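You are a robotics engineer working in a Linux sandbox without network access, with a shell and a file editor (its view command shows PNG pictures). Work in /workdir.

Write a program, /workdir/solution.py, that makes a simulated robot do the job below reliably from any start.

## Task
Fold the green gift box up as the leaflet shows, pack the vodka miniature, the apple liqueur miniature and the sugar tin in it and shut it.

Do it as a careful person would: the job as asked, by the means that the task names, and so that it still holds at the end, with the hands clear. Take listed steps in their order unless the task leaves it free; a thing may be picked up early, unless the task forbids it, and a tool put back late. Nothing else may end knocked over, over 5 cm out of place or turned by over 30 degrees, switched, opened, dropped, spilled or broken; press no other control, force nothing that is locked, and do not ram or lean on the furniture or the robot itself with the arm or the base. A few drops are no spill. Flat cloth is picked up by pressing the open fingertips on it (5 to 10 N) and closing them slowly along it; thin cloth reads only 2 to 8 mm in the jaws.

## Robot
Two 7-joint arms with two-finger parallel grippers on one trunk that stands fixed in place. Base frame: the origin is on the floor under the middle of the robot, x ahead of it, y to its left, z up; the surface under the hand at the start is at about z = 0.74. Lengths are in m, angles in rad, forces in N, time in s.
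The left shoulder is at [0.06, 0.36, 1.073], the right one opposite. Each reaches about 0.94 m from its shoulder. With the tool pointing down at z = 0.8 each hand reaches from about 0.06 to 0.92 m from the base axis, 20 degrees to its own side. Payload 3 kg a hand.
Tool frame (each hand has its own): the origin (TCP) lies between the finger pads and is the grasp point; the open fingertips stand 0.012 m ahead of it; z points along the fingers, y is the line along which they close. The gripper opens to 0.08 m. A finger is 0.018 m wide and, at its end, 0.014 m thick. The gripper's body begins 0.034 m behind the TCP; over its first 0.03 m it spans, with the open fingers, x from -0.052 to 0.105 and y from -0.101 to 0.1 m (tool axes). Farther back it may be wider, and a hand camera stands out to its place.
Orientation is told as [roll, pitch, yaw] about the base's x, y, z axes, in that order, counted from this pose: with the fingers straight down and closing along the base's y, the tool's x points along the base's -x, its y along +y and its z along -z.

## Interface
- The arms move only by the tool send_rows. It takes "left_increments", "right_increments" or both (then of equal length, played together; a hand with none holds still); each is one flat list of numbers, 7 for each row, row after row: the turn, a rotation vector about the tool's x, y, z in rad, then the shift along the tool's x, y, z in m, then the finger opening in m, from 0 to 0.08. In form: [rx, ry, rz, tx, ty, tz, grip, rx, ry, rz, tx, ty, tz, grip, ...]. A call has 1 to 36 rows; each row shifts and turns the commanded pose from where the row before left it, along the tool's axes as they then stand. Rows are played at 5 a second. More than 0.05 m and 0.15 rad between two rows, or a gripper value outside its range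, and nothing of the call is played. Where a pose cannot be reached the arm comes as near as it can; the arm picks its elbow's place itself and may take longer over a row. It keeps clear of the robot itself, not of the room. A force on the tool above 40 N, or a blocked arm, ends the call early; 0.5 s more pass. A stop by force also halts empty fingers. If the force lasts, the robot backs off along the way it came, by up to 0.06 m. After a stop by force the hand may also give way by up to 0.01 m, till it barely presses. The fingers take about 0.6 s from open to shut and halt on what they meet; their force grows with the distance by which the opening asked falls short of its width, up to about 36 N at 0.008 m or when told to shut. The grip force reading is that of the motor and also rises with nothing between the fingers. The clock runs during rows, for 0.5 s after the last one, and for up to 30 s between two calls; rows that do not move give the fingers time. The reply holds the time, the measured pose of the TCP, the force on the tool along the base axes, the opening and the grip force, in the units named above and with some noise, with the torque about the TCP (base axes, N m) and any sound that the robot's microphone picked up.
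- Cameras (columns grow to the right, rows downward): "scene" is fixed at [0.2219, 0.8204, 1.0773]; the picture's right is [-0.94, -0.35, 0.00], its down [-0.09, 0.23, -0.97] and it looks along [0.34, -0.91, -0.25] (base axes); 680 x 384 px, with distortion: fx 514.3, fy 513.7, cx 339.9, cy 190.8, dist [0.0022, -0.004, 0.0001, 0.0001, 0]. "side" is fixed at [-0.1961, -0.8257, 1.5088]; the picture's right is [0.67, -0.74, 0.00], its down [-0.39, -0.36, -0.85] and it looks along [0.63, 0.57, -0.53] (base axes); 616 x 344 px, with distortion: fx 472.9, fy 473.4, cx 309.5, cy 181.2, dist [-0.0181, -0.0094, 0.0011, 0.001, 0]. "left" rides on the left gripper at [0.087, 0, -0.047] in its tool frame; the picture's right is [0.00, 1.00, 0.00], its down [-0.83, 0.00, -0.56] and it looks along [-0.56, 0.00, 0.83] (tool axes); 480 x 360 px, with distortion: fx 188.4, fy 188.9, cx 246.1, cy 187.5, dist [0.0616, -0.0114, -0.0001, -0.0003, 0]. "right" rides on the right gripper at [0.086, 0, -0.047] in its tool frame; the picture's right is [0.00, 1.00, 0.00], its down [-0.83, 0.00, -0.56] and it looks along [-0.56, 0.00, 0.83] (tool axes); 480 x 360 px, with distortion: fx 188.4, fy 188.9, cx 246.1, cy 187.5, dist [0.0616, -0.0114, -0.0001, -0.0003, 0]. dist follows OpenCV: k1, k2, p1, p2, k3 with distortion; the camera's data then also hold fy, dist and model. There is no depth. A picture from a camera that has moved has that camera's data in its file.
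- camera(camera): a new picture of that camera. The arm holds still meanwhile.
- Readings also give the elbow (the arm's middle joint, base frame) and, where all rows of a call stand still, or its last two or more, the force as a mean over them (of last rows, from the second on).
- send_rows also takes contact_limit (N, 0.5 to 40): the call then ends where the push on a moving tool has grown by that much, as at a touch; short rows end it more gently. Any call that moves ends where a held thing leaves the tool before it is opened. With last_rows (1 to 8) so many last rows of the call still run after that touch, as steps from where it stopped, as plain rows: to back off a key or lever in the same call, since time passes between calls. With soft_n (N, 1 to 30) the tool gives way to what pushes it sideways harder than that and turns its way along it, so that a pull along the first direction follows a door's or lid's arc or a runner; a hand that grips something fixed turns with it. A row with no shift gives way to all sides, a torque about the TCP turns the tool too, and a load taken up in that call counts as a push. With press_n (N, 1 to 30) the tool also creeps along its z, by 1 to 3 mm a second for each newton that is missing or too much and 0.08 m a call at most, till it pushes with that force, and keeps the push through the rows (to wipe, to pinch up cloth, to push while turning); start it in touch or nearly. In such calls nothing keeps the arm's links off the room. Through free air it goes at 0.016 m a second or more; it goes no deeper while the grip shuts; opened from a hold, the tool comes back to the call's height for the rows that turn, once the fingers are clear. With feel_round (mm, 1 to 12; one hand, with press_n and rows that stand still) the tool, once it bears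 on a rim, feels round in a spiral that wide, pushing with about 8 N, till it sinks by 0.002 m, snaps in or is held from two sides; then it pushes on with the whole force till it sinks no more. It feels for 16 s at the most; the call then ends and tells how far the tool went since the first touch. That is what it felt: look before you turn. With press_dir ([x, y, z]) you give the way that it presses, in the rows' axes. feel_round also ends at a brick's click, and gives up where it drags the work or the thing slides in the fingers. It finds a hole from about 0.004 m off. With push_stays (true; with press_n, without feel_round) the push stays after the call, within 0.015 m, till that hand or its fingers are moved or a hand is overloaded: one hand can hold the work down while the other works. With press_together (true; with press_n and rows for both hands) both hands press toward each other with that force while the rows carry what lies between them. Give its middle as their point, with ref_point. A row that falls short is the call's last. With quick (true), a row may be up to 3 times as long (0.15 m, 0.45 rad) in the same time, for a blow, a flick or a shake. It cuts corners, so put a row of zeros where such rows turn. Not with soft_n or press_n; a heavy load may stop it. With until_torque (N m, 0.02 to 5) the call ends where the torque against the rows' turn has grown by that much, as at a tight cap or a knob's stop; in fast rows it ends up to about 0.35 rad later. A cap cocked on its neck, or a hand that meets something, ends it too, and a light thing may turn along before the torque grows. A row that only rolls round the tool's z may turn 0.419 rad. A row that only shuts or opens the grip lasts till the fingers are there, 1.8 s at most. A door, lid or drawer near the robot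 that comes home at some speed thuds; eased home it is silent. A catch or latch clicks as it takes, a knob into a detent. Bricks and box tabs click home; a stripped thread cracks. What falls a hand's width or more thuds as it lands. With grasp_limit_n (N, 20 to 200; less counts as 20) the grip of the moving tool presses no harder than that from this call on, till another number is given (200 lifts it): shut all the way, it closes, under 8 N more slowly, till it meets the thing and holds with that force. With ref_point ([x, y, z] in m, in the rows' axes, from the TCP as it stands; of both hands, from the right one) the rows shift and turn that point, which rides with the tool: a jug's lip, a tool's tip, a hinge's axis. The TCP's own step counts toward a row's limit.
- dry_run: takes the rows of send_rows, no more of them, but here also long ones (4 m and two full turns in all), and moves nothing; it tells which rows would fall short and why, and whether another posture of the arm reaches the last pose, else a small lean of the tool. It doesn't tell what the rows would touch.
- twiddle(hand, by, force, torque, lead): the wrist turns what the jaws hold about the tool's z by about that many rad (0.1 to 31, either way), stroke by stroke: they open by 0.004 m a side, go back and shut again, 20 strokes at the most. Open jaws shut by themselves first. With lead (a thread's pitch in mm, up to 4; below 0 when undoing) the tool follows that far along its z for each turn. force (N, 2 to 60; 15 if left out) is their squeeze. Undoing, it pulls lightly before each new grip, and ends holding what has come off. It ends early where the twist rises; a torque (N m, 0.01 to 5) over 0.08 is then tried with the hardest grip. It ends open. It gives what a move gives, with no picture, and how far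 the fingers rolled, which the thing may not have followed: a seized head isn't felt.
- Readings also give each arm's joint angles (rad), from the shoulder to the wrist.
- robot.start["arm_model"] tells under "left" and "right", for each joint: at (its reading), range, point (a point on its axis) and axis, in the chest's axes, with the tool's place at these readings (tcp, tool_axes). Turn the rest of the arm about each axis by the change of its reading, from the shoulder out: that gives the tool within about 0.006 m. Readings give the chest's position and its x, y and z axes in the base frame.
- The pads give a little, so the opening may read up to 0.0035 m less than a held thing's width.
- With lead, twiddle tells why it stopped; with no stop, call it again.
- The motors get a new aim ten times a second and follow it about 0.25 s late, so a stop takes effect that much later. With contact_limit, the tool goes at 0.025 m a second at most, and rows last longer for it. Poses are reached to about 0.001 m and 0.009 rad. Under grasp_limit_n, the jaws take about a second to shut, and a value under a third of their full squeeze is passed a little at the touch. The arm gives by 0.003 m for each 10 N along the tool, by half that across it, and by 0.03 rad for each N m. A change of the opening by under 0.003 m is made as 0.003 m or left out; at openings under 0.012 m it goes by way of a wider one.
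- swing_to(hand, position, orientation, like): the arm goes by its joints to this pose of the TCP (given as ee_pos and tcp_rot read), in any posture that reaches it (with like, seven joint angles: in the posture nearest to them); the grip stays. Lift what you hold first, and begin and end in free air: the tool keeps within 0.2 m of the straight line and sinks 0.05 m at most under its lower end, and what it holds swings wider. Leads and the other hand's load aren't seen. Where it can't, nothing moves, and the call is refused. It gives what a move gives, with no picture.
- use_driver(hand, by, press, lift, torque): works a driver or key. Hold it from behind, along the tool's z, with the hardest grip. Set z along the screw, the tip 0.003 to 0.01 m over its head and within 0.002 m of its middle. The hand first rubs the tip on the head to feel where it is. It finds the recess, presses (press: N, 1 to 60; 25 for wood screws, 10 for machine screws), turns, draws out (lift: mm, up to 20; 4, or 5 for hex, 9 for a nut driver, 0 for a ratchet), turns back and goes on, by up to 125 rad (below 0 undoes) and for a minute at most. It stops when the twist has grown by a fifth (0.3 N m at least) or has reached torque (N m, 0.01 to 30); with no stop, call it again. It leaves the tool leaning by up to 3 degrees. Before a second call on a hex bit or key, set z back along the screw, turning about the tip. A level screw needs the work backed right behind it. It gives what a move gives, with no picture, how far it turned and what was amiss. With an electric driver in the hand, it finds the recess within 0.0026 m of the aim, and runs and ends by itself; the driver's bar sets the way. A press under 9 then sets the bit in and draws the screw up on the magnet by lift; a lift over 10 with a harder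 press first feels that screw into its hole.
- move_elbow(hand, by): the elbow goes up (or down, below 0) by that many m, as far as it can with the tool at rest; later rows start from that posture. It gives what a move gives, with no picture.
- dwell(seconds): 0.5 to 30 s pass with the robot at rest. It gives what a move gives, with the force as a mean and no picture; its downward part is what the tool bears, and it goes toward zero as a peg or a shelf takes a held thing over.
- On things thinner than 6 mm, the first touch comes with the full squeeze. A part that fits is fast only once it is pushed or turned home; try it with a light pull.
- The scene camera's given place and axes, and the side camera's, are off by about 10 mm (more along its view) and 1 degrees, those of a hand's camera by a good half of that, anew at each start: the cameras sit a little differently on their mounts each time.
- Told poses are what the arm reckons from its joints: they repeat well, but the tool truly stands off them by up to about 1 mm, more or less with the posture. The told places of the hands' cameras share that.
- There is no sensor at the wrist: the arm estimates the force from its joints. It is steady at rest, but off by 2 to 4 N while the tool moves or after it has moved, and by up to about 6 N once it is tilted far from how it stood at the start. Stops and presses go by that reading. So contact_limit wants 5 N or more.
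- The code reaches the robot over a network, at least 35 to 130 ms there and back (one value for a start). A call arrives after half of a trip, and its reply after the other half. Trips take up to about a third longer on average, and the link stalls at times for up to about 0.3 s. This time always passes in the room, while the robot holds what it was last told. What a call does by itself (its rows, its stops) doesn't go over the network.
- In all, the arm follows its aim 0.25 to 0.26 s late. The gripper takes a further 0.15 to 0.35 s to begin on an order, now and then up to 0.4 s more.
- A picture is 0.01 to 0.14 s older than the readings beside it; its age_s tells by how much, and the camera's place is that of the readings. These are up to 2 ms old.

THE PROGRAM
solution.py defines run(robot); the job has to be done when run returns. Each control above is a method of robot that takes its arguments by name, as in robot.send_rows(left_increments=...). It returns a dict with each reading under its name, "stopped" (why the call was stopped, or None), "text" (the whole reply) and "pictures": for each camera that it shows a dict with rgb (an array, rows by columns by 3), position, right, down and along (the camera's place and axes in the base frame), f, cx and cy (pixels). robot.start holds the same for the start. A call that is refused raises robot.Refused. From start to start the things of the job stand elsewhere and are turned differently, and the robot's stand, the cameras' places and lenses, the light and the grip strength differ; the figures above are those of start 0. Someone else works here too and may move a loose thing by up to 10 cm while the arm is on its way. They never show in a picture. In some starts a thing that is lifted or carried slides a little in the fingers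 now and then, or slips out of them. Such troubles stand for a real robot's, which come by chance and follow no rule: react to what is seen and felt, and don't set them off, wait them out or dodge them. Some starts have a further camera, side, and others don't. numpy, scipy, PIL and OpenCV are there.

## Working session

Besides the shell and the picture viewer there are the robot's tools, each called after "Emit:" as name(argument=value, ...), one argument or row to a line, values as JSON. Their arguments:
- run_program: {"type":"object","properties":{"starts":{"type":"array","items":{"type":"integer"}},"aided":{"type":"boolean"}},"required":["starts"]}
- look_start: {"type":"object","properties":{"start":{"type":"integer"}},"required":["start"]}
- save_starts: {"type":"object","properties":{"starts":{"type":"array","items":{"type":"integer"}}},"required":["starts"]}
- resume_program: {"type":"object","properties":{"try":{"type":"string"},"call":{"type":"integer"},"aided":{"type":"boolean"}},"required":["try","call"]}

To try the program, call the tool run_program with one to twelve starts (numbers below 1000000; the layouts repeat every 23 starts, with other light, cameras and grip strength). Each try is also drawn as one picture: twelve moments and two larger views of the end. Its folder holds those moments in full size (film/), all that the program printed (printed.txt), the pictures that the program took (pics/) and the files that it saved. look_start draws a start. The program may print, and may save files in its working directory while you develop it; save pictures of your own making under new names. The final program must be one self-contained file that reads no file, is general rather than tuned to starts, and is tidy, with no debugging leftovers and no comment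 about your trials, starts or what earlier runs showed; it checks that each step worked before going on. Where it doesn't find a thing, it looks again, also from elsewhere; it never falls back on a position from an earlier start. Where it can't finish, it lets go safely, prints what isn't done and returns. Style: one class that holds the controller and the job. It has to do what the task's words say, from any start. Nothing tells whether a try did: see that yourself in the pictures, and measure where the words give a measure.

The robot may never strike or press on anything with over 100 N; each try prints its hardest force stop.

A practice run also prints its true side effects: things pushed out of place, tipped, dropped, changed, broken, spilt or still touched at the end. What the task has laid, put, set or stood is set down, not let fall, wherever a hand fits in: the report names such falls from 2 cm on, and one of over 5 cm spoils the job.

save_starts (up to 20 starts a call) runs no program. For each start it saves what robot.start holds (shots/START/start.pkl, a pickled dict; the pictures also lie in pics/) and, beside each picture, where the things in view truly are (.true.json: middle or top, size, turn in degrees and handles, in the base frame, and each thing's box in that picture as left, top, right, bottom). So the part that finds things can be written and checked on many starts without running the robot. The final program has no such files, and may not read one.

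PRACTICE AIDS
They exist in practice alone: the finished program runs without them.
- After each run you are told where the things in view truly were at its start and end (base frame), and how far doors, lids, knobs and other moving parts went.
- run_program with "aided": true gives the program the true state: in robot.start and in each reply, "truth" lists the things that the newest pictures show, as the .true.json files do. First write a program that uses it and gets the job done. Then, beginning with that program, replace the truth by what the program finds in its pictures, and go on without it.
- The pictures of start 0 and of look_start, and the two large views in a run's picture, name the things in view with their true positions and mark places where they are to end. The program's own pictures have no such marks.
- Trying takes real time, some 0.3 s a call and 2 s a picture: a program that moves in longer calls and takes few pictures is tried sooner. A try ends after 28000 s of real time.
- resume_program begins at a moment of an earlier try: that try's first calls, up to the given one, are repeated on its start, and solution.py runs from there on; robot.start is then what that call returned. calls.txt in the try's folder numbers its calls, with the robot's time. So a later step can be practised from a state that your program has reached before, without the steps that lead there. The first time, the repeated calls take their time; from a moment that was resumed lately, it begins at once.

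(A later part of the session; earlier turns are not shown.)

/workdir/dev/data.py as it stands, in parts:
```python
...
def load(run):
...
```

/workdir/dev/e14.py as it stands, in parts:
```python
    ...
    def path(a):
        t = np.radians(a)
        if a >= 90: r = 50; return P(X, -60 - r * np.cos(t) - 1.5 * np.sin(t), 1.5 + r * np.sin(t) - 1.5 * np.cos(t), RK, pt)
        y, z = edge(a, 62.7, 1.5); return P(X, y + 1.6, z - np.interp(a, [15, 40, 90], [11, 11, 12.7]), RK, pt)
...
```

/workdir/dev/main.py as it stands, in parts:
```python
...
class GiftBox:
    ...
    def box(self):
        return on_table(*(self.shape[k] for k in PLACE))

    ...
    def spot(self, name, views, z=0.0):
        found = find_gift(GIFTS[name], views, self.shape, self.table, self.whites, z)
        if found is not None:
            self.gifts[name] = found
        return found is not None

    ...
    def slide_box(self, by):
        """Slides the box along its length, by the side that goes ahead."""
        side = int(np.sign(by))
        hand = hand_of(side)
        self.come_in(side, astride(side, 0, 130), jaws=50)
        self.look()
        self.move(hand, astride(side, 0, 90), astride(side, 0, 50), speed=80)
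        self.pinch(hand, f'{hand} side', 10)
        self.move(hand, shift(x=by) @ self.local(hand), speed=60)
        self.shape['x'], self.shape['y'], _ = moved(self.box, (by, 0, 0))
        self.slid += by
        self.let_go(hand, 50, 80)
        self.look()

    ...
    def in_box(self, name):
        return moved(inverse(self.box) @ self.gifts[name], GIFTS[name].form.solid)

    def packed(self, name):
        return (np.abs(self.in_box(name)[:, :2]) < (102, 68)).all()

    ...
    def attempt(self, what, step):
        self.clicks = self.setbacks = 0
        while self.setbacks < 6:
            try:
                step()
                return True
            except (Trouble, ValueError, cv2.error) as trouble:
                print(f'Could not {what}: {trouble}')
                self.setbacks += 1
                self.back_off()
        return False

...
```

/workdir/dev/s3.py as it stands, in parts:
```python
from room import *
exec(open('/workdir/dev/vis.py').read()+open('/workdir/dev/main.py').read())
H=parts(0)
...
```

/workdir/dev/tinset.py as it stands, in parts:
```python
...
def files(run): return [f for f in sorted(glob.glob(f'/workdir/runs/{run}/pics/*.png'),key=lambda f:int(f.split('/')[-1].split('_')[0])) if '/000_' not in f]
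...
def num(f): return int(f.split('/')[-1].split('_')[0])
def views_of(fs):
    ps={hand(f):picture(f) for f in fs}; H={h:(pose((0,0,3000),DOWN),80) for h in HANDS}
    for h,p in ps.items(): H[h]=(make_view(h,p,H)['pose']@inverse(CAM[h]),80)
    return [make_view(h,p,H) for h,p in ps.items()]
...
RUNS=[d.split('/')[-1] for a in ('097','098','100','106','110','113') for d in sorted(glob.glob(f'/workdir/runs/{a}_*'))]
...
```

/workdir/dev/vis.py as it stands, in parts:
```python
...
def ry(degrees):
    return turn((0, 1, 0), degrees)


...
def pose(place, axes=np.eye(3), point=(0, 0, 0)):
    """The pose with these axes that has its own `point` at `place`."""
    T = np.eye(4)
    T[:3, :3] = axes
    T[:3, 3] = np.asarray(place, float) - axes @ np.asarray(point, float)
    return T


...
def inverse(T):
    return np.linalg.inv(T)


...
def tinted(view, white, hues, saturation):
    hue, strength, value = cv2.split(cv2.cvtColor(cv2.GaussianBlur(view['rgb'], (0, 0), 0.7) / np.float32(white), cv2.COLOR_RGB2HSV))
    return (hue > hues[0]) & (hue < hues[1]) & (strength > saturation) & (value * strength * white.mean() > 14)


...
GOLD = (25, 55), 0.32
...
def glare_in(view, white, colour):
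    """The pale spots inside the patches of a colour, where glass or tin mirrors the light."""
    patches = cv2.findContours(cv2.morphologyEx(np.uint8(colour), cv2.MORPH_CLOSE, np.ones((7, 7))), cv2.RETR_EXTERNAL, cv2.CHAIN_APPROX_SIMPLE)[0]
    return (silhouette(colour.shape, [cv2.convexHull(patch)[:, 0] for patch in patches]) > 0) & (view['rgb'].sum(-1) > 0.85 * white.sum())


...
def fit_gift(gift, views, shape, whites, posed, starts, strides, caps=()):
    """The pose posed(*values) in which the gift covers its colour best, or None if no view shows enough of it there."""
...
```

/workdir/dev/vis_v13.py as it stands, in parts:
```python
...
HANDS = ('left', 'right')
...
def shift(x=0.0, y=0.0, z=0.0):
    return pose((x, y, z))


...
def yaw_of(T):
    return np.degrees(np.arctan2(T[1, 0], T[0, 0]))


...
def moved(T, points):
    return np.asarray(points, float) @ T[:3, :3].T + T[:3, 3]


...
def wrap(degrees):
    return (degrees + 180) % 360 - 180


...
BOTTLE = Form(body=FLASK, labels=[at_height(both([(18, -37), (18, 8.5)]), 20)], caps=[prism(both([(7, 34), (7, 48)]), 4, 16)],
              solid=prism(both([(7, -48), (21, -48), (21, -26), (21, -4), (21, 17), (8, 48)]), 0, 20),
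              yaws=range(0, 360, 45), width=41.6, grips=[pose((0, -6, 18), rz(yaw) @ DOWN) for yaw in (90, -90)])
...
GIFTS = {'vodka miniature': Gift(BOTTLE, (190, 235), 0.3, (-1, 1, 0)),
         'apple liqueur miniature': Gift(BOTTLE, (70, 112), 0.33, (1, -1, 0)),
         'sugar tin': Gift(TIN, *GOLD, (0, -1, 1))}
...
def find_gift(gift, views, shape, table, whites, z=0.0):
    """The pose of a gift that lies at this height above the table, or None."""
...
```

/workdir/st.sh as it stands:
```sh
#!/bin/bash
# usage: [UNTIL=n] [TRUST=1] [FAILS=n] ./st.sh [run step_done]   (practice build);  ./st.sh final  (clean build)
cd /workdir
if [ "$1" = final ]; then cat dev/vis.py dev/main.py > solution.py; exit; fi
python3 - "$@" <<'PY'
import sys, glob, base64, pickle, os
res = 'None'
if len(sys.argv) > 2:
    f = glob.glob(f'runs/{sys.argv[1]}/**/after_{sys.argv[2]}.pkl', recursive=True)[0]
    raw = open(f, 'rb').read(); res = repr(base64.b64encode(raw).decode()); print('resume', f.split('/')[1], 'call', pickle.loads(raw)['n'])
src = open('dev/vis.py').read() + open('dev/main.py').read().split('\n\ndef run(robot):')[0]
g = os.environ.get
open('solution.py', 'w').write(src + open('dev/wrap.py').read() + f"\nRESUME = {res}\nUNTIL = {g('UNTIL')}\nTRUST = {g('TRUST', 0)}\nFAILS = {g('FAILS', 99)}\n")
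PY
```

```bash
cd /workdir; cat > /tmp/sh.py <<'E'
import sys; sys.path.insert(0,'/workdir/dev')
from tinset import *
ims=[]
for run,n in (('110_start512',11),('110_start512',12),('113_start519',343)):
    d=pickle.load(open(f'/tmp/tin_{run}.pkl','rb')); f=[f for f in files(run) if num(f)==n][0]; v=views_of([f])[0]; w=d['whites'][v['name']]
    c=tinted(v,w,*GOLD); g=glare_in(v,w,c); im=cv2.imread(f); im[g]=(255,0,255); im[c]=(0,0,255); ims.append(im)
cv2.imwrite('/workdir/v/m.png',np.hstack(ims))
E
python3 /tmp/sh.py
```

```text
(no output)
```

View /workdir/v/m.png

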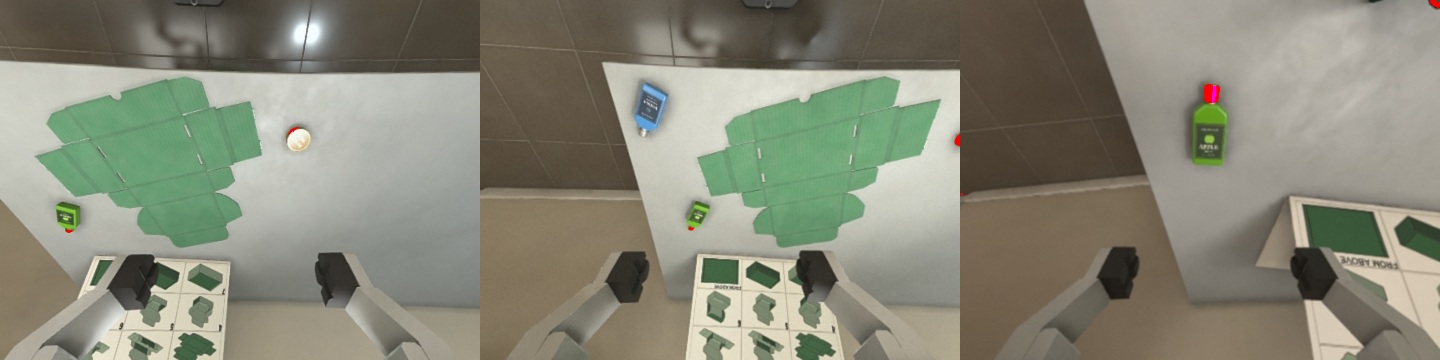

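```bash
cd /workdir; for b in 097 098 100 106 110 113; do echo -n "$b: "; for d in runs/${b}_*; do n=$(grep -c "left the tool" $d/printed.txt); [ $n -gt 0 ] && echo -n "${d#*start}:$n "; done; echo; done
python3 - <<'PY'
s = open('dev/main.py').read()
s = s.replace('''        found = find_gift(GIFTS[name], views, self.shape, self.table, self.whites, z)
''', '''        caps = [moved(T, cap).mean(0) for other, T in self.gifts.items() if other != name for cap in GIFTS[other].form.caps]
        found = find_gift(GIFTS[name], views, self.shape, self.table, self.whites, z, caps)
''')
s = s.replace('''        self.shape['x'], self.shape['y'], _ = moved(self.box, (by, 0, 0))
''', '''        self.gifts.update({name: shift(*by * self.box[:3, 0]) @ T for name, T in self.gifts.items() if self.packed(name)})
        self.shape['x'], self.shape['y'], _ = moved(self.box, (by, 0, 0))
''')
s = s.replace("while self.setbacks < 6:", "while self.setbacks < 9:")
open('dev/main.py', 'w').write(s)
PY
diff dev/main_v13.py dev/main.py
cat > /tmp/bot.py <<'E'
import sys; sys.path.insert(0,'/workdir/dev')
from tinset import *
import vis_v13 as old
def ev(run):
    f=f'/tmp/tin_{run}.pkl'
    if not os.path.exists(f): return []
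    d=pickle.load(open(f,'rb')); R=[]; known={}
    for k,fs in [('flat',d['first'][:2])]+d['groups'][:9]:
        V=views_of(fs); sh=d['flat'] if k=='flat' else d['shape']
        if k=='held' or k=='far' and min(V[0]['hands'][h][0][2,3] for h in HANDS)<1000: continue
        for name in list(GIFTS)[:2]:
            if k=='near' and not (name in known and (np.linalg.norm((V[0]['hands'][V[0]['name']][0]-known[name])[:2,3])<40 or abs(V[0]['hands'][V[0]['name']][0][2,3]-890)<3 and 'vod' in name)): continue
            caps=[moved(T,BOTTLE.caps[0]).mean(0) for o,T in known.items() if o!=name]
            A=old.find_gift(old.GIFTS[name],V,sh,d['table'],d['whites']); B=find_gift(GIFTS[name],V,sh,d['table'],d['whites'],0,caps)
            if B is not None: known[name]=B
            R.append((run,num(fs[0]),k,name[:5],A is not None,B is not None)+((0,0) if A is None or B is None else (round(np.linalg.norm((A-B)[:2,3]),1),round(abs(wrap(yaw_of(A)-yaw_of(B)))))))
    return R
R=sum(Pool(2).map(ev,RUNS[::2],1),[]); print(len(R), 'mean', np.mean([r[6] for r in R]))
for r in R:
    if r[4]!=r[5] or r[6]>4 or r[7]>6: print(*r)
E
time python3 /tmp/bot.py
```

```text
097: 417:1 422:1 
098: 434:1 
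100: 
106: 39977:2 
110: 513:1 520:2 
113: 523:1 525:1 526:1 528:2 529:3 
287c287,288
<         found = find_gift(GIFTS[name], views, self.shape, self.table, self.whites, z)
---
>         caps = [moved(T, cap).mean(0) for other, T in self.gifts.items() if other != name for cap in GIFTS[other].form.caps]
>         found = find_gift(GIFTS[name], views, self.shape, self.table, self.whites, z, caps)
735a737
>         self.gifts.update({name: shift(*by * self.box[:3, 0]) @ T for name, T in self.gifts.items() if self.packed(name)})
925c927
<         while self.setbacks < 6:
---
>         while self.setbacks < 9:
373 mean 0.6941018766756032
110_start514 353 far apple True True 1.3 7
real	2m20.714s
user	4m32.168s
sys	0m4.167s
```

```bash
cd /workdir; cat runs/{097,098,100,106,110}_*/printed.txt | grep -v "^The box" | sed 's/row [0-9]*//; s/vodka miniature\|apple liqueur miniature\|sugar tin/G/g' | cut -c1-90 | sort | uniq -c | sort -rn | head -12
cat > /tmp/held.py <<'E'
import sys; sys.path.insert(0,'/workdir/dev')
from tinset import *
def ev(run):
    f=f'/tmp/tin_{run}.pkl'
    if not os.path.exists(f): return []
    d=pickle.load(open(f,'rb')); R=[]
    for k,fs in d['groups']:
        if k!='held': continue
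        V=views_of(fs); h=V[0]['name']; H=V[0]['hands'][h][0]; V[0]['hands'][h]=(H,43)
        for name,g in GIFTS.items():
            Ts=[(fit_gift(g,V,d['shape'],d['whites'],lambda x,z,p: H@pose((x,0,z),ry(p))@inverse(G),[(0,0,0)],(2,2,4)),G) for G in g.form.grips[:2 if g.slots[0] else 1]]
            D=[(inverse(H)@T@G)[:3,3] for T,G in Ts if T is not None]
            if D: R.append((run[:3],name[:5],*min(D,key=np.linalg.norm)))
    return R
R=sum(Pool(2).map(ev,[r for r in RUNS if r[:3] in ('106','110','113')],1),[])
for n in ('vodka','apple','sugar'):
    for b in ('106','110','113'):
        A=np.array([r[2:] for r in R if r[:2]==(b,n)]); print(n,b,len(A),'median',np.median(A,0).round(1)[[0,2]],'z range',A[:,2].min().round(1),A[:,2].max().round(1))
E
python3 /tmp/held.py
```

```text
      5 Could not pack the G: stopped in  (right hand): the held thing left the tool; the commande
      4 Could not pack the G: there is no room for a hand at the G
      4 Could not pack the G: the G is not between the fingers
      2 Could not lay the blank out: stopped in  (right hand): the force on the tool passed its li
      2 Could not lay the blank out: stopped in  (left hand): the force on the tool passed its lim
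      1 Not done: pack the G; pack the G; pack the G; bend the right wing; bend the left wing; shu
      1 Could not raise the front wall: the front wall did not come up
      1 Could not raise the back wall: stopped in  (right hand): the held thing left the tool; the
      1 Could not pack the G: the G is not seen in the box
      1 Could not pack the G: stopped in  (right hand): the force on the tool passed its limit at 
      1 Could not lay the blank out: the G is not between the fingers
      1 Could not lay the blank out: stopped in  (left hand): the held thing left the tool; the co
vodka 106 11 median [-1.   0.5] z range -0.0 1.0
vodka 110 12 median [-1.4  0.5] z range -0.0 1.8
vodka 113 12 median [-1.1  0.2] z range -2.1 2.0
apple 106 11 median [-1.6  0.5] z range -3.0 1.1
apple 110 12 median [-0.7  0.2] z range -0.0 1.5
apple 113 12 median [-1.  0.] z range -3.6 1.9
sugar 106 17 median [0.3 1.2] z range -0.0 66.0
sugar 110 16 median [0.3 0.8] z range -0.0 65.0
sugar 113 20 median [0.  1.9] z range -0.0 71.0
```

```bash
cd /workdir; cp dev/main.py dev/main_v14.py; cp dev/vis.py dev/vis_v14.py; ./st.sh final; cp solution.py dev/solution_v14.py; md5sum solution.py; awk '{ if (length($0) > 155) print NR, length($0) }' solution.py
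python3 - <<'E'
import sys; sys.path.insert(0,'/workdir/dev')
from tinset import *
import solution as S
class R:
    start=pickle.load(open('/workdir/shots/0/start.pkl','rb'))
c=S.GiftBox(R); d=pickle.load(open('/tmp/tin_113_start528.pkl','rb')); c.shape,c.table,c.whites=d['shape'],d['table'],d['whites']
G={num(fs[0]):fs for k,fs in d['groups']}
for n in S.GIFTS: print(n, c.spot(n,views_of(G[362])), c.packed(n))
print([c.spot('sugar tin',views_of(G[k])) for k in (385,390,397,436)])
for m in ('come_in','look','move','pinch','let_go'): setattr(c,m,lambda *a,**k:None)
b=[c.in_box(n).mean(0).round() for n in S.GIFTS]; c.slide_box(100.); print(b,[c.in_box(n).mean(0).round() for n in S.GIFTS])
E
```

```text
10ec0aee4f9e1a2d94779be3af0ab9b8  solution.py
vodka miniature True True
apple liqueur miniature True True
sugar tin True False
[False, True, False, True]
[array([-52., -10.,  10.]), array([49., 10., 10.]), array([-229.,  -18.,   10.])] [array([-52., -10.,  10.]), array([49., 10., 10.]), array([-329.,  -18.,   10.])]
```

Emit:
run_program(
  starts=[528,532,533,534,535,536,537,538,539,540,541,542],
)

```text
start 528: the program ran to its end; ended at 946 s after 461 calls; force stops 0; side effects: none; picture: runs/114_start528/film.png
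truly, at the start (base frame, m): green gift box middle [0.477, 0.067, 0.741], turned -93.0 degrees; vodka miniature middle [0.439, -0.247, 0.75], turned -108.0 degrees; green gift box inside top [0.481, 0.067, 0.743], turned -93.0 degrees; apple liqueur miniature middle [0.673, -0.192, 0.75], turned 126.0 degrees; sugar tin middle [0.775, 0.191, 0.749], turned -144.0 degrees; green gift box right inner wall middle [0.465, -0.137, 0.741], turned to 0.0 degrees (shut 90.0, open 0.0); green gift box right wall top middle [0.467, -0.103, 0.741], turned to 0.0 degrees (shut 90.0, open 0.0); green gift box right back ear middle [0.561, -0.066, 0.741], turned to 0.0 degrees (shut 90.0, open 0.0); green gift box right outer wall middle [0.469, -0.068, 0.741], turned to 0.0 degrees (shut 90.0, open 0.0); green gift box left inner wall middle [0.489, 0.271, 0.741], turned to 0.0 degrees (shut 90.0, open 0.0); green gift box left wall top middle [0.487, 0.236, 0.741], turned to 0.0 degrees (shut 90.0, open 0.0); green gift box left outer wall middle [0.485, 0.202, 0.741], turned to 0.0 degrees (shut 90.0, open 0.0); green gift box left back ear middle [0.576, 0.189, 0.741], turned to 0.0 degrees (shut 90.0, open 0.0); green gift box right lid wing middle [0.655, -0.059, 0.741], turned to 0.0 degrees (shut 90.0, open 0.0); green gift box left front ear middle [0.393, 0.199, 0.741], turned to -0.0 degrees (shut 90.0, open 0.0); green gift box right front ear middle [0.378, -0.055, 0.741], turned to -0.0 degrees (shut 90.0, open 0.0)
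truly, at the end (base frame, m): green gift box middle [0.476, 0.062, 0.741], turned -89.0 degrees; vodka miniature middle [0.475, 0.111, 0.753], turned -88.0 degrees; green gift box inside top [0.48, 0.062, 0.743], turned -89.0 degrees; sugar tin middle [0.478, 0.06, 0.752], turned -143.0 degrees; green gift box left wall top middle [0.474, 0.162, 0.805], turned to 89.2 degrees (shut 90.0, open 0.0); green gift box left outer wall middle [0.474, 0.165, 0.773], turned to 89.6 degrees (shut 90.0, open 0.0); green gift box left lid wing middle [0.475, 0.154, 0.779], turned to 89.4 degrees (shut 90.0, open 0.0); green gift box left front ear middle [0.44, 0.161, 0.772], turned to 89.5 degrees (shut 90.0, open 0.0); green gift box left inner wall middle [0.474, 0.158, 0.774], turned to 90.2 degrees (shut 90.0, open 0.0); green gift box left back ear middle [0.508, 0.162, 0.771], turned to 89.6 degrees (shut 90.0, open 0.0); green gift box lid middle [0.476, 0.062, 0.802], turned to 91.1 degrees (shut 90.0, open 0.0); green gift box right wall top middle [0.478, -0.039, 0.805], turned to 89.5 degrees (shut 90.0, open 0.0); green gift box tuck flap middle [0.417, 0.06, 0.772], turned to 88.5 degrees (shut 90.0, open 0.0); green gift box front wall middle [0.414, 0.06, 0.773], turned to 89.3 degrees (shut 90.0, open 0.0); green gift box back wall middle [0.537, 0.063, 0.773], turned to 91.1 degrees (shut 90.0, open 0.0); green gift box right outer wall middle [0.478, -0.042, 0.773], turned to 89.6 degrees (shut 90.0, open 0.0)
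truly, parts that move: green gift box right inner wall turns from 90 (shut) to 0 (open) degrees: 0 at the start, 0 to 109.6 on the way, 89.8 at the end; green gift box right wall top turns from 90 (shut) to 0 (open) degrees: 0 at the start, 0 to 98.9 on the way, 89.5 at the end; green gift box right back ear turns from 90 (shut) to 0 (open) degrees: 0 at the start, 0 to 147.9 on the way, 89.5 at the end; green gift box right outer wall turns from 90 (shut) to 0 (open) degrees: 0 at the start, 0 to 90.4 on the way, 89.6 at the end; green gift box left inner wall turns from 90 (shut) to 0 (open) degrees: 0 at the start, 0 to 111.1 on the way, 90.2 at the end; green gift box left wall top turns from 90 (shut) to 0 (open) degrees: 0 at the start, 0 to 99.2 on the way, 89.2 at the end; green gift box left outer wall turns from 90 (shut) to 0 (open) degrees: 0 at the start, 0 to 90.4 on the way, 89.6 at the end; green gift box left back ear turns from 90 (shut) to 0 (open) degrees: 0 at the start, 0 to 147 on the way, 89.6 at the end
The box is folded, packed and shut.

start 532: the program ran to its end; ended at 1065 s after 532 calls; force stops 0; side effects: none; picture: runs/114_start532/film.png
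truly, at the start (base frame, m): green gift box middle [0.383, -0.113, 0.741], turned -93.0 degrees; vodka miniature middle [0.303, -0.418, 0.75], turned 75.0 degrees; green gift box inside top [0.387, -0.114, 0.743], turned -93.0 degrees; apple liqueur miniature middle [0.514, -0.389, 0.75], turned 63.0 degrees; sugar tin middle [0.583, 0.087, 0.749], turned -23.0 degrees; green gift box right inner wall middle [0.373, -0.317, 0.741], turned to 0.0 degrees (shut 90.0, open 0.0); green gift box right wall top middle [0.375, -0.283, 0.741], turned to 0.0 degrees (shut 90.0, open 0.0); green gift box right back ear middle [0.468, -0.245, 0.741], turned to 0.0 degrees (shut 90.0, open 0.0); green gift box right outer wall middle [0.376, -0.248, 0.741], turned to 0.0 degrees (shut 90.0, open 0.0); green gift box right lid wing middle [0.563, -0.237, 0.741], turned to 0.0 degrees (shut 90.0, open 0.0); green gift box left lid wing middle [0.573, -0.007, 0.741], turned to 0.0 degrees (shut 90.0, open 0.0); green gift box right front ear middle [0.285, -0.236, 0.741], turned to -0.0 degrees (shut 90.0, open 0.0); green gift box left back ear middle [0.48, 0.01, 0.741], turned to 0.0 degrees (shut 90.0, open 0.0); green gift box tuck flap middle [0.655, -0.126, 0.741], turned to -0.0 degrees (shut 90.0, open 0.0); green gift box lid middle [0.567, -0.122, 0.741], turned to -0.0 degrees (shut 90.0, open 0.0); green gift box back wall middle [0.476, -0.118, 0.741], turned to -0.0 degrees (shut 90.0, open 0.0)
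truly, at the end (base frame, m): green gift box middle [0.464, 0.068, 0.741], turned -84.0 degrees; vodka miniature middle [0.459, 0.118, 0.753], turned 94.0 degrees; green gift box inside top [0.468, 0.068, 0.743], turned -84.0 degrees; apple liqueur miniature middle [0.469, 0.021, 0.753], turned 95.0 degrees; sugar tin middle [0.465, 0.067, 0.752], turned -17.0 degrees; green gift box left wall top middle [0.453, 0.167, 0.804], turned to 90.9 degrees (shut 90.0, open 0.0); green gift box left outer wall middle [0.453, 0.171, 0.773], turned to 89.6 degrees (shut 90.0, open 0.0); green gift box left lid wing middle [0.454, 0.16, 0.779], turned to 89.3 degrees (shut 90.0, open 0.0); green gift box left front ear middle [0.419, 0.164, 0.772], turned to 89.5 degrees (shut 90.0, open 0.0); green gift box left inner wall middle [0.454, 0.164, 0.773], turned to 88.5 degrees (shut 90.0, open 0.0); green gift box left back ear middle [0.487, 0.171, 0.771], turned to 89.6 degrees (shut 90.0, open 0.0); green gift box right wall top middle [0.475, -0.032, 0.804], turned to 90.9 degrees (shut 90.0, open 0.0); green gift box lid middle [0.464, 0.068, 0.802], turned to 91.1 degrees (shut 90.0, open 0.0); green gift box front wall middle [0.402, 0.061, 0.773], turned to 89.2 degrees (shut 90.0, open 0.0); green gift box back wall middle [0.525, 0.074, 0.773], turned to 91.1 degrees (shut 90.0, open 0.0); green gift box right outer wall middle [0.475, -0.035, 0.773], turned to 89.6 degrees (shut 90.0, open 0.0)
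truly, parts that move: green gift box right inner wall turns from 90 (shut) to 0 (open) degrees: 0 at the start, 0 to 118.1 on the way, 88.4 at the end; green gift box right wall top turns from 90 (shut) to 0 (open) degrees: 0 at the start, 0 to 99.4 on the way, 90.9 at the end; green gift box right back ear turns from 90 (shut) to 0 (open) degrees: 0 at the start, 0 to 147.5 on the way, 89.5 at the end; green gift box right outer wall turns from 90 (shut) to 0 (open) degrees: 0 at the start, 0 to 90.4 on the way, 89.6 at the end; green gift box right lid wing turns from 90 (shut) to 0 (open) degrees: 0 at the start, 0 to 152.2 on the way, 89.9 at the end; green gift box left lid wing turns from 90 (shut) to 0 (open) degrees: 0 at the start, 0 to 151.4 on the way, 89.3 at the end; green gift box right front ear turns from 90 (shut) to 0 (open) degrees: -0 at the start, -29.6 to 145.7 on the way, 89.5 at the end; green gift box left back ear turns from 90 (shut) to 0 (open) degrees: 0 at the start, 0 to 147.5 on the way, 89.6 at the end
Could not pack the vodka miniature: the vodka miniature is no longer where it was
The box is folded, packed and shut.

start 533: the program ran to its end; ended at 946 s after 461 calls; force stops 0; side effects: none; picture: runs/114_start533/film.png
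truly, at the start (base frame, m): green gift box middle [0.407, 0.105, 0.741], turned -87.0 degrees; vodka miniature middle [0.429, -0.182, 0.75], turned -177.0 degrees; green gift box inside top [0.411, 0.105, 0.743], turned -87.0 degrees; apple liqueur miniature middle [0.607, -0.109, 0.75], turned -50.0 degrees; sugar tin middle [0.519, 0.509, 0.749], turned 130.0 degrees; green gift box right back ear middle [0.505, -0.018, 0.741], turned to 0.0 degrees (shut 90.0, open 0.0); green gift box right wall top middle [0.416, -0.065, 0.741], turned to 0.0 degrees (shut 90.0, open 0.0); green gift box right inner wall middle [0.418, -0.099, 0.741], turned to 0.0 degrees (shut 90.0, open 0.0); green gift box right outer wall middle [0.414, -0.03, 0.741], turned to 0.0 degrees (shut 90.0, open 0.0); green gift box left back ear middle [0.492, 0.237, 0.741], turned to 0.0 degrees (shut 90.0, open 0.0); green gift box left wall top middle [0.398, 0.275, 0.741], turned to 0.0 degrees (shut 90.0, open 0.0); green gift box left outer wall middle [0.4, 0.24, 0.741], turned to 0.0 degrees (shut 90.0, open 0.0); green gift box left inner wall middle [0.397, 0.309, 0.741], turned to 0.0 degrees (shut 90.0, open 0.0); green gift box right lid wing middle [0.598, -0.001, 0.741], turned to 0.0 degrees (shut 90.0, open 0.0); green gift box left lid wing middle [0.586, 0.23, 0.741], turned to 0.0 degrees (shut 90.0, open 0.0); green gift box right front ear middle [0.322, -0.027, 0.741], turned to -0.0 degrees (shut 90.0, open 0.0)
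truly, at the end (base frame, m): green gift box middle [0.458, 0.141, 0.741], turned -90.0 degrees; vodka miniature middle [0.459, 0.191, 0.753], turned 90.0 degrees; green gift box inside top [0.462, 0.141, 0.743], turned -90.0 degrees; apple liqueur miniature middle [0.458, 0.093, 0.753], turned -91.0 degrees; sugar tin middle [0.456, 0.14, 0.752], turned 130.0 degrees; green gift box left wall top middle [0.458, 0.241, 0.805], turned to 89.1 degrees (shut 90.0, open 0.0); green gift box left outer wall middle [0.458, 0.245, 0.773], turned to 89.6 degrees (shut 90.0, open 0.0); green gift box left lid wing middle [0.458, 0.233, 0.779], turned to 89.9 degrees (shut 90.0, open 0.0); green gift box left inner wall middle [0.458, 0.238, 0.774], turned to 90.2 degrees (shut 90.0, open 0.0); green gift box left front ear middle [0.424, 0.242, 0.772], turned to 89.5 degrees (shut 90.0, open 0.0); green gift box left back ear middle [0.491, 0.241, 0.771], turned to 89.6 degrees (shut 90.0, open 0.0); green gift box lid middle [0.458, 0.141, 0.802], turned to 91.1 degrees (shut 90.0, open 0.0); green gift box right wall top middle [0.457, 0.041, 0.805], turned to 89.4 degrees (shut 90.0, open 0.0); green gift box tuck flap middle [0.399, 0.141, 0.772], turned to 88.5 degrees (shut 90.0, open 0.0); green gift box front wall middle [0.396, 0.141, 0.773], turned to 89.2 degrees (shut 90.0, open 0.0); green gift box back wall middle [0.518, 0.141, 0.773], turned to 91.1 degrees (shut 90.0, open 0.0)
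truly, parts that move: green gift box right back ear turns from 90 (shut) to 0 (open) degrees: 0 at the start, 0 to 146.5 on the way, 89.5 at the end; green gift box right wall top turns from 90 (shut) to 0 (open) degrees: 0 at the start, 0 to 99.4 on the way, 89.4 at the end; green gift box right inner wall turns from 90 (shut) to 0 (open) degrees: 0 at the start, 0 to 110.5 on the way, 90 at the end; green gift box right outer wall turns from 90 (shut) to 0 (open) degrees: 0 at the start, 0 to 90.4 on the way, 89.6 at the end; green gift box left back ear turns from 90 (shut) to 0 (open) degrees: 0 at the start, 0 to 146.9 on the way, 89.6 at the end; green gift box left wall top turns from 90 (shut) to 0 (open) degrees: 0 at the start, 0 to 99.3 on the way, 89.1 at the end; green gift box left outer wall turns from 90 (shut) to 0 (open) degrees: 0 at the start, 0 to 90.4 on the way, 89.6 at the end; green gift box left inner wall turns from 90 (shut) to 0 (open) degrees: 0 at the start, 0 to 110.4 on the way, 90.2 at the end
The box is folded, packed and shut.

start 534: the program ran to its end; ended at 952 s after 458 calls; force stops 0; side effects: none; picture: runs/114_start534/film.png
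truly, at the start (base frame, m): green gift box middle [0.471, 0.147, 0.741], turned -79.0 degrees; vodka miniature middle [0.66, -0.153, 0.75], turned 3.0 degrees; green gift box inside top [0.475, 0.148, 0.743], turned -79.0 degrees; apple liqueur miniature middle [0.69, -0.038, 0.75], turned -108.0 degrees; sugar tin middle [0.605, 0.422, 0.749], turned 95.0 degrees; green gift box right inner wall middle [0.51, -0.053, 0.741], turned to 0.0 degrees (shut 90.0, open 0.0); green gift box right wall top middle [0.503, -0.02, 0.741], turned to 0.0 degrees (shut 90.0, open 0.0); green gift box right outer wall middle [0.497, 0.015, 0.741], turned to 0.0 degrees (shut 90.0, open 0.0); green gift box left back ear middle [0.538, 0.29, 0.741], turned to 0.0 degrees (shut 90.0, open 0.0); green gift box left inner wall middle [0.433, 0.348, 0.741], turned to 0.0 degrees (shut 90.0, open 0.0); green gift box left wall top middle [0.44, 0.314, 0.741], turned to 0.0 degrees (shut 90.0, open 0.0); green gift box right back ear middle [0.585, 0.039, 0.741], turned to 0.0 degrees (shut 90.0, open 0.0); green gift box left outer wall middle [0.446, 0.28, 0.741], turned to 0.0 degrees (shut 90.0, open 0.0); green gift box right front ear middle [0.405, 0.005, 0.741], turned to -0.0 degrees (shut 90.0, open 0.0); green gift box left lid wing middle [0.632, 0.295, 0.741], turned to 0.0 degrees (shut 90.0, open 0.0); green gift box left front ear middle [0.357, 0.255, 0.741], turned to -0.0 degrees (shut 90.0, open 0.0)
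truly, at the end (base frame, m): green gift box middle [0.494, 0.164, 0.741], turned -87.0 degrees; vodka miniature middle [0.491, 0.214, 0.753], turned -85.0 degrees; green gift box inside top [0.498, 0.164, 0.743], turned -87.0 degrees; apple liqueur miniature middle [0.496, 0.116, 0.753], turned -86.0 degrees; sugar tin middle [0.492, 0.164, 0.752], turned 98.0 degrees; green gift box left wall top middle [0.488, 0.264, 0.805], turned to 88.5 degrees (shut 90.0, open 0.0); green gift box left outer wall middle [0.488, 0.268, 0.773], turned to 89.6 degrees (shut 90.0, open 0.0); green gift box left lid wing middle [0.489, 0.256, 0.779], turned to 90.2 degrees (shut 90.0, open 0.0); green gift box left inner wall middle [0.489, 0.26, 0.774], turned to 90.8 degrees (shut 90.0, open 0.0); green gift box left front ear middle [0.454, 0.262, 0.772], turned to 89.5 degrees (shut 90.0, open 0.0); green gift box left back ear middle [0.522, 0.266, 0.771], turned to 89.6 degrees (shut 90.0, open 0.0); green gift box right wall top middle [0.5, 0.064, 0.805], turned to 88.6 degrees (shut 90.0, open 0.0); green gift box lid middle [0.495, 0.164, 0.802], turned to 91.1 degrees (shut 90.0, open 0.0); green gift box tuck flap middle [0.436, 0.161, 0.772], turned to 88.5 degrees (shut 90.0, open 0.0); green gift box front wall middle [0.433, 0.161, 0.773], turned to 89.2 degrees (shut 90.0, open 0.0); green gift box back wall middle [0.555, 0.168, 0.773], turned to 91.1 degrees (shut 90.0, open 0.0)
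truly, parts that move: green gift box right inner wall turns from 90 (shut) to 0 (open) degrees: 0 at the start, 0 to 118.4 on the way, 90.7 at the end; green gift box right wall top turns from 90 (shut) to 0 (open) degrees: 0 at the start, 0 to 99.4 on the way, 88.6 at the end; green gift box right outer wall turns from 90 (shut) to 0 (open) degrees: 0 at the start, 0 to 90.4 on the way, 89.6 at the end; green gift box left back ear turns from 90 (shut) to 0 (open) degrees: 0 at the start, 0 to 147 on the way, 89.6 at the end; green gift box left inner wall turns from 90 (shut) to 0 (open) degrees: 0 at the start, 0 to 119.7 on the way, 90.8 at the end; green gift box left wall top turns from 90 (shut) to 0 (open) degrees: 0 at the start, 0 to 99.1 on the way, 88.5 at the end; green gift box right back ear turns from 90 (shut) to 0 (open) degrees: 0 at the start, 0 to 147 on the way, 89.5 at the end; green gift box left outer wall turns from 90 (shut) to 0 (open) degrees: 0 at the start, 0 to 90.4 on the way, 89.6 at the end
The box is folded, packed and shut.

start 535: the program ran to its end; ended at 939 s after 458 calls; force stops 0; side effects: none; picture: runs/114_start535/film.png
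truly, at the start (base frame, m): green gift box middle [0.564, -0.011, 0.741], turned -76.0 degrees; vodka miniature middle [0.47, -0.333, 0.75], turned -119.0 degrees; green gift box inside top [0.568, -0.01, 0.743], turned -76.0 degrees; apple liqueur miniature middle [0.737, -0.268, 0.75], turned -115.0 degrees; sugar tin middle [0.526, 0.3, 0.749], turned 44.0 degrees; green gift box right front ear middle [0.505, -0.157, 0.741], turned to -0.0 degrees (shut 90.0, open 0.0); green gift box right inner wall middle [0.612, -0.21, 0.741], turned to 0.0 degrees (shut 90.0, open 0.0); green gift box right wall top middle [0.604, -0.177, 0.741], turned to 0.0 degrees (shut 90.0, open 0.0); green gift box right outer wall middle [0.596, -0.143, 0.741], turned to 0.0 degrees (shut 90.0, open 0.0); green gift box left back ear middle [0.624, 0.134, 0.741], turned to 0.0 degrees (shut 90.0, open 0.0); green gift box left inner wall middle [0.516, 0.187, 0.741], turned to 0.0 degrees (shut 90.0, open 0.0); green gift box left wall top middle [0.524, 0.154, 0.741], turned to 0.0 degrees (shut 90.0, open 0.0); green gift box left outer wall middle [0.533, 0.12, 0.741], turned to 0.0 degrees (shut 90.0, open 0.0); green gift box left lid wing middle [0.717, 0.144, 0.741], turned to 0.0 degrees (shut 90.0, open 0.0); green gift box right back ear middle [0.683, -0.114, 0.741], turned to 0.0 degrees (shut 90.0, open 0.0); green gift box front wall middle [0.474, -0.033, 0.741], turned to 0.0 degrees (shut 90.0, open 0.0)
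truly, at the end (base frame, m): green gift box middle [0.516, -0.005, 0.741], turned -84.0 degrees; vodka miniature middle [0.511, 0.045, 0.753], turned -83.0 degrees; green gift box inside top [0.52, -0.005, 0.743], turned -84.0 degrees; apple liqueur miniature middle [0.52, -0.053, 0.753], turned -83.0 degrees; sugar tin middle [0.516, -0.005, 0.752], turned 49.0 degrees; green gift box left wall top middle [0.505, 0.095, 0.805], turned to 88.8 degrees (shut 90.0, open 0.0); green gift box left outer wall middle [0.505, 0.098, 0.773], turned to 89.6 degrees (shut 90.0, open 0.0); green gift box left lid wing middle [0.506, 0.086, 0.779], turned to 90.5 degrees (shut 90.0, open 0.0); green gift box left front ear middle [0.471, 0.091, 0.772], turned to 89.5 degrees (shut 90.0, open 0.0); green gift box left inner wall middle [0.506, 0.091, 0.774], turned to 90.6 degrees (shut 90.0, open 0.0); green gift box left back ear middle [0.538, 0.098, 0.771], turned to 89.6 degrees (shut 90.0, open 0.0); green gift box lid middle [0.516, -0.005, 0.802], turned to 91.1 degrees (shut 90.0, open 0.0); green gift box right wall top middle [0.526, -0.105, 0.805], turned to 88.5 degrees (shut 90.0, open 0.0); green gift box tuck flap middle [0.457, -0.011, 0.772], turned to 88.5 degrees (shut 90.0, open 0.0); green gift box front wall middle [0.454, -0.012, 0.773], turned to 89.2 degrees (shut 90.0, open 0.0); green gift box back wall middle [0.576, 0.001, 0.773], turned to 91.1 degrees (shut 90.0, open 0.0)
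truly, parts that move: green gift box right front ear turns from 90 (shut) to 0 (open) degrees: -0 at the start, -28.8 to 145.7 on the way, 89.5 at the end; green gift box right inner wall turns from 90 (shut) to 0 (open) degrees: 0 at the start, 0 to 118.8 on the way, 90.8 at the end; green gift box right wall top turns from 90 (shut) to 0 (open) degrees: 0 at the start, 0 to 99.4 on the way, 88.5 at the end; green gift box right outer wall turns from 90 (shut) to 0 (open) degrees: 0 at the start, 0 to 90.4 on the way, 89.6 at the end; green gift box left back ear turns from 90 (shut) to 0 (open) degrees: 0 at the start, 0 to 146.2 on the way, 89.6 at the end; green gift box left inner wall turns from 90 (shut) to 0 (open) degrees: 0 at the start, 0 to 115 on the way, 90.6 at the end; green gift box left wall top turns from 90 (shut) to 0 (open) degrees: 0 at the start, 0 to 99.1 on the way, 88.8 at the end; green gift box left outer wall turns from 90 (shut) to 0 (open) degrees: 0 at the start, 0 to 90.4 on the way, 89.6 at the end
The box is folded, packed and shut.

start 536: the program ran to its end; ended at 972 s after 457 calls; force stops 0; side effects: none; picture: runs/114_start536/film.png
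truly, at the start (base frame, m): green gift box middle [0.503, 0.147, 0.741], turned -110.0 degrees; vodka miniature middle [0.533, -0.244, 0.75], turned 97.0 degrees; green gift box inside top [0.507, 0.146, 0.743], turned -110.0 degrees; apple liqueur miniature middle [0.635, -0.139, 0.75], turned -30.0 degrees; sugar tin middle [0.699, 0.362, 0.749], turned -25.0 degrees; green gift box left outer wall middle [0.549, 0.274, 0.741], turned to 0.0 degrees (shut 90.0, open 0.0); green gift box left wall top middle [0.56, 0.307, 0.741], turned to 0.0 degrees (shut 90.0, open 0.0); green gift box left inner wall middle [0.572, 0.34, 0.741], turned to 0.0 degrees (shut 90.0, open 0.0); green gift box left back ear middle [0.632, 0.236, 0.741], turned to 0.0 degrees (shut 90.0, open 0.0); green gift box left front ear middle [0.46, 0.298, 0.741], turned to -0.0 degrees (shut 90.0, open 0.0); green gift box back wall middle [0.591, 0.116, 0.741], turned to -0.0 degrees (shut 90.0, open 0.0); green gift box left lid wing middle [0.717, 0.193, 0.741], turned to 0.0 degrees (shut 90.0, open 0.0); green gift box right inner wall middle [0.434, -0.045, 0.741], turned to 0.0 degrees (shut 90.0, open 0.0); green gift box front wall middle [0.416, 0.179, 0.741], turned to 0.0 degrees (shut 90.0, open 0.0); green gift box right wall top middle [0.446, -0.013, 0.741], turned to 0.0 degrees (shut 90.0, open 0.0); green gift box right back ear middle [0.546, -0.004, 0.741], turned to 0.0 degrees (shut 90.0, open 0.0)
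truly, at the end (base frame, m): green gift box middle [0.482, 0.092, 0.741], turned -88.0 degrees; vodka miniature middle [0.481, 0.141, 0.753], turned 92.0 degrees; green gift box inside top [0.486, 0.092, 0.743], turned -88.0 degrees; apple liqueur miniature middle [0.484, 0.044, 0.753], turned -89.0 degrees; sugar tin middle [0.484, 0.089, 0.752], turned -23.0 degrees; green gift box left wall top middle [0.479, 0.192, 0.805], turned to 89.0 degrees (shut 90.0, open 0.0); green gift box left outer wall middle [0.478, 0.195, 0.773], turned to 89.6 degrees (shut 90.0, open 0.0); green gift box left lid wing middle [0.479, 0.184, 0.779], turned to 89.9 degrees (shut 90.0, open 0.0); green gift box left inner wall middle [0.479, 0.188, 0.774], turned to 90.4 degrees (shut 90.0, open 0.0); green gift box left front ear middle [0.444, 0.19, 0.772], turned to 89.5 degrees (shut 90.0, open 0.0); green gift box left back ear middle [0.512, 0.193, 0.771], turned to 89.6 degrees (shut 90.0, open 0.0); green gift box lid middle [0.483, 0.092, 0.802], turned to 91.1 degrees (shut 90.0, open 0.0); green gift box right wall top middle [0.486, -0.008, 0.805], turned to 88.5 degrees (shut 90.0, open 0.0); green gift box tuck flap middle [0.423, 0.09, 0.772], turned to 88.5 degrees (shut 90.0, open 0.0); green gift box front wall middle [0.42, 0.089, 0.773], turned to 89.2 degrees (shut 90.0, open 0.0); green gift box back wall middle [0.543, 0.094, 0.773], turned to 91.1 degrees (shut 90.0, open 0.0)
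truly, parts that move: green gift box left outer wall turns from 90 (shut) to 0 (open) degrees: 0 at the start, 0 to 90.4 on the way, 89.6 at the end; green gift box left wall top turns from 90 (shut) to 0 (open) degrees: 0 at the start, 0 to 99.1 on the way, 89 at the end; green gift box left inner wall turns from 90 (shut) to 0 (open) degrees: 0 at the start, 0 to 113.3 on the way, 90.4 at the end; green gift box left back ear turns from 90 (shut) to 0 (open) degrees: 0 at the start, 0 to 147.3 on the way, 89.6 at the end; green gift box left front ear turns from 90 (shut) to 0 (open) degrees: -0 at the start, -27.8 to 144.4 on the way, 89.5 at the end; green gift box back wall turns from 90 (shut) to 0 (open) degrees: -0 at the start, -0 to 91.9 on the way, 91.1 at the end; green gift box left lid wing turns from 90 (shut) to 0 (open) degrees: 0 at the start, 0 to 152.1 on the way, 89.9 at the end; green gift box right inner wall turns from 90 (shut) to 0 (open) degrees: 0 at the start, 0 to 115.4 on the way, 90.8 at the end
The box is folded, packed and shut.

start 537: the program ran to its end; ended at 935 s after 457 calls; force stops 0; side effects: none; picture: runs/114_start537/film.png
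truly, at the start (base frame, m): green gift box middle [0.449, 0.073, 0.741], turned -112.0 degrees; vodka miniature middle [0.423, -0.274, 0.75], turned -49.0 degrees; green gift box inside top [0.452, 0.071, 0.743], turned -112.0 degrees; apple liqueur miniature middle [0.623, -0.238, 0.75], turned -120.0 degrees; sugar tin middle [0.699, 0.236, 0.749], turned 122.0 degrees; green gift box left back ear middle [0.581, 0.157, 0.741], turned to 0.0 degrees (shut 90.0, open 0.0); green gift box right lid wing middle [0.578, -0.103, 0.741], turned to 0.0 degrees (shut 90.0, open 0.0); green gift box left lid wing middle [0.664, 0.111, 0.741], turned to 0.0 degrees (shut 90.0, open 0.0); green gift box left inner wall middle [0.524, 0.263, 0.741], turned to 0.0 degrees (shut 90.0, open 0.0); green gift box left wall top middle [0.512, 0.231, 0.741], turned to 0.0 degrees (shut 90.0, open 0.0); green gift box left outer wall middle [0.499, 0.198, 0.741], turned to 0.0 degrees (shut 90.0, open 0.0); green gift box tuck flap middle [0.702, -0.028, 0.741], turned to -0.0 degrees (shut 90.0, open 0.0); green gift box right back ear middle [0.487, -0.079, 0.741], turned to 0.0 degrees (shut 90.0, open 0.0); green gift box lid middle [0.62, 0.005, 0.741], turned to -0.0 degrees (shut 90.0, open 0.0); gift box leaflet middle [0.92, -0.04, 0.873], turned -105.0 degrees; green gift box back wall middle [0.535, 0.038, 0.741], turned to -0.0 degrees (shut 90.0, open 0.0)
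truly, at the end (base frame, m): green gift box middle [0.451, 0.039, 0.741], turned -88.0 degrees; vodka miniature middle [0.45, 0.089, 0.753], turned -89.0 degrees; green gift box inside top [0.455, 0.039, 0.743], turned -88.0 degrees; sugar tin middle [0.451, 0.038, 0.752], turned 124.0 degrees; green gift box left wall top middle [0.448, 0.139, 0.805], turned to 88.8 degrees (shut 90.0, open 0.0); green gift box left outer wall middle [0.448, 0.143, 0.773], turned to 89.6 degrees (shut 90.0, open 0.0); green gift box left lid wing middle [0.449, 0.131, 0.779], turned to 89.1 degrees (shut 90.0, open 0.0); green gift box left inner wall middle [0.448, 0.135, 0.774], turned to 90.6 degrees (shut 90.0, open 0.0); green gift box left front ear middle [0.414, 0.138, 0.772], turned to 89.5 degrees (shut 90.0, open 0.0); green gift box left back ear middle [0.482, 0.14, 0.771], turned to 89.6 degrees (shut 90.0, open 0.0); green gift box lid middle [0.452, 0.039, 0.802], turned to 91.1 degrees (shut 90.0, open 0.0); green gift box right wall top middle [0.455, -0.061, 0.805], turned to 89.4 degrees (shut 90.0, open 0.0); green gift box tuck flap middle [0.393, 0.037, 0.772], turned to 88.5 degrees (shut 90.0, open 0.0); green gift box front wall middle [0.39, 0.037, 0.773], turned to 89.3 degrees (shut 90.0, open 0.0); green gift box back wall middle [0.512, 0.041, 0.773], turned to 91.1 degrees (shut 90.0, open 0.0); green gift box right outer wall middle [0.455, -0.064, 0.773], turned to 89.6 degrees (shut 90.0, open 0.0)
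truly, parts that move: green gift box left back ear turns from 90 (shut) to 0 (open) degrees: 0 at the start, 0 to 146.7 on the way, 89.6 at the end; green gift box right lid wing turns from 90 (shut) to 0 (open) degrees: 0 at the start, 0 to 153.1 on the way, 90.4 at the end; green gift box left lid wing turns from 90 (shut) to 0 (open) degrees: 0 at the start, 0 to 150.6 on the way, 89.1 at the end; green gift box left inner wall turns from 90 (shut) to 0 (open) degrees: 0 at the start, 0 to 113.3 on the way, 90.6 at the end; green gift box left wall top turns from 90 (shut) to 0 (open) degrees: 0 at the start, 0 to 99.1 on the way, 88.8 at the end; green gift box left outer wall turns from 90 (shut) to 0 (open) degrees: 0 at the start, 0 to 90.4 on the way, 89.6 at the end; green gift box tuck flap turns from 90 (shut) to 0 (open) degrees: -0 at the start, -0.7 to 112.1 on the way, 88.5 at the end; green gift box right back ear turns from 90 (shut) to 0 (open) degrees: 0 at the start, 0 to 146.8 on the way, 89.5 at the end
The box is folded, packed and shut.

start 538: the program ran to its end; ended at 962 s after 456 calls; force stops 0; side effects: none; picture: runs/114_start538/film.png
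truly, at the start (base frame, m): green gift box middle [0.415, 0.116, 0.741], turned -86.0 degrees; vodka miniature middle [0.359, -0.191, 0.75], turned 85.0 degrees; green gift box inside top [0.419, 0.116, 0.743], turned -86.0 degrees; apple liqueur miniature middle [0.572, -0.144, 0.75], turned 51.0 degrees; sugar tin middle [0.734, 0.337, 0.749], turned 168.0 degrees; green gift box right lid wing middle [0.609, 0.014, 0.741], turned to 0.0 degrees (shut 90.0, open 0.0); green gift box right back ear middle [0.516, -0.005, 0.741], turned to 0.0 degrees (shut 90.0, open 0.0); green gift box left lid wing middle [0.592, 0.244, 0.741], turned to 0.0 degrees (shut 90.0, open 0.0); green gift box right inner wall middle [0.43, -0.088, 0.741], turned to 0.0 degrees (shut 90.0, open 0.0); gift box leaflet middle [0.858, -0.023, 0.873], turned -96.0 degrees; green gift box left back ear middle [0.498, 0.249, 0.741], turned to 0.0 degrees (shut 90.0, open 0.0); green gift box right wall top middle [0.428, -0.054, 0.741], turned to 0.0 degrees (shut 90.0, open 0.0); green gift box right outer wall middle [0.425, -0.019, 0.741], turned to 0.0 degrees (shut 90.0, open 0.0); green gift box left inner wall middle [0.401, 0.319, 0.741], turned to 0.0 degrees (shut 90.0, open 0.0); green gift box left wall top middle [0.403, 0.285, 0.741], turned to 0.0 degrees (shut 90.0, open 0.0); green gift box left outer wall middle [0.406, 0.25, 0.741], turned to 0.0 degrees (shut 90.0, open 0.0)
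truly, at the end (base frame, m): green gift box middle [0.464, 0.108, 0.741], turned -92.0 degrees; vodka miniature middle [0.466, 0.159, 0.753], turned 88.0 degrees; green gift box inside top [0.468, 0.108, 0.743], turned -92.0 degrees; apple liqueur miniature middle [0.461, 0.061, 0.753], turned 86.0 degrees; sugar tin middle [0.464, 0.107, 0.752], turned 166.0 degrees; green gift box left wall top middle [0.467, 0.208, 0.805], turned to 88.6 degrees (shut 90.0, open 0.0); green gift box left outer wall middle [0.467, 0.211, 0.773], turned to 89.6 degrees (shut 90.0, open 0.0); green gift box left lid wing middle [0.467, 0.2, 0.779], turned to 89.9 degrees (shut 90.0, open 0.0); green gift box left inner wall middle [0.467, 0.204, 0.774], turned to 90.8 degrees (shut 90.0, open 0.0); green gift box left front ear middle [0.433, 0.209, 0.772], turned to 89.5 degrees (shut 90.0, open 0.0); green gift box left back ear middle [0.501, 0.207, 0.771], turned to 89.6 degrees (shut 90.0, open 0.0); green gift box right wall top middle [0.46, 0.008, 0.804], turned to 90.7 degrees (shut 90.0, open 0.0); green gift box lid middle [0.464, 0.108, 0.802], turned to 91.1 degrees (shut 90.0, open 0.0); green gift box tuck flap middle [0.405, 0.11, 0.772], turned to 88.5 degrees (shut 90.0, open 0.0); green gift box front wall middle [0.402, 0.11, 0.773], turned to 89.2 degrees (shut 90.0, open 0.0); green gift box back wall middle [0.524, 0.105, 0.773], turned to 91.1 degrees (shut 90.0, open 0.0)
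truly, parts that move: green gift box right lid wing turns from 90 (shut) to 0 (open) degrees: 0 at the start, 0 to 153.8 on the way, 90.9 at the end; green gift box right back ear turns from 90 (shut) to 0 (open) degrees: 0 at the start, 0 to 147.9 on the way, 89.5 at the end; green gift box left lid wing turns from 90 (shut) to 0 (open) degrees: 0 at the start, 0 to 152.1 on the way, 89.9 at the end; green gift box right inner wall turns from 90 (shut) to 0 (open) degrees: 0 at the start, 0 to 117.6 on the way, 88.6 at the end; green gift box left back ear turns from 90 (shut) to 0 (open) degrees: 0 at the start, 0 to 146.8 on the way, 89.6 at the end; green gift box right wall top turns from 90 (shut) to 0 (open) degrees: 0 at the start, 0 to 99.3 on the way, 90.7 at the end; green gift box right outer wall turns from 90 (shut) to 0 (open) degrees: 0 at the start, 0 to 90.4 on the way, 89.6 at the end; green gift box left inner wall turns from 90 (shut) to 0 (open) degrees: 0 at the start, 0 to 118.5 on the way, 90.8 at the end
The box is folded, packed and shut.

start 539: the program ran to its end; ended at 1000 s after 490 calls; force stops 0; side effects: none; picture: runs/114_start539/film.png
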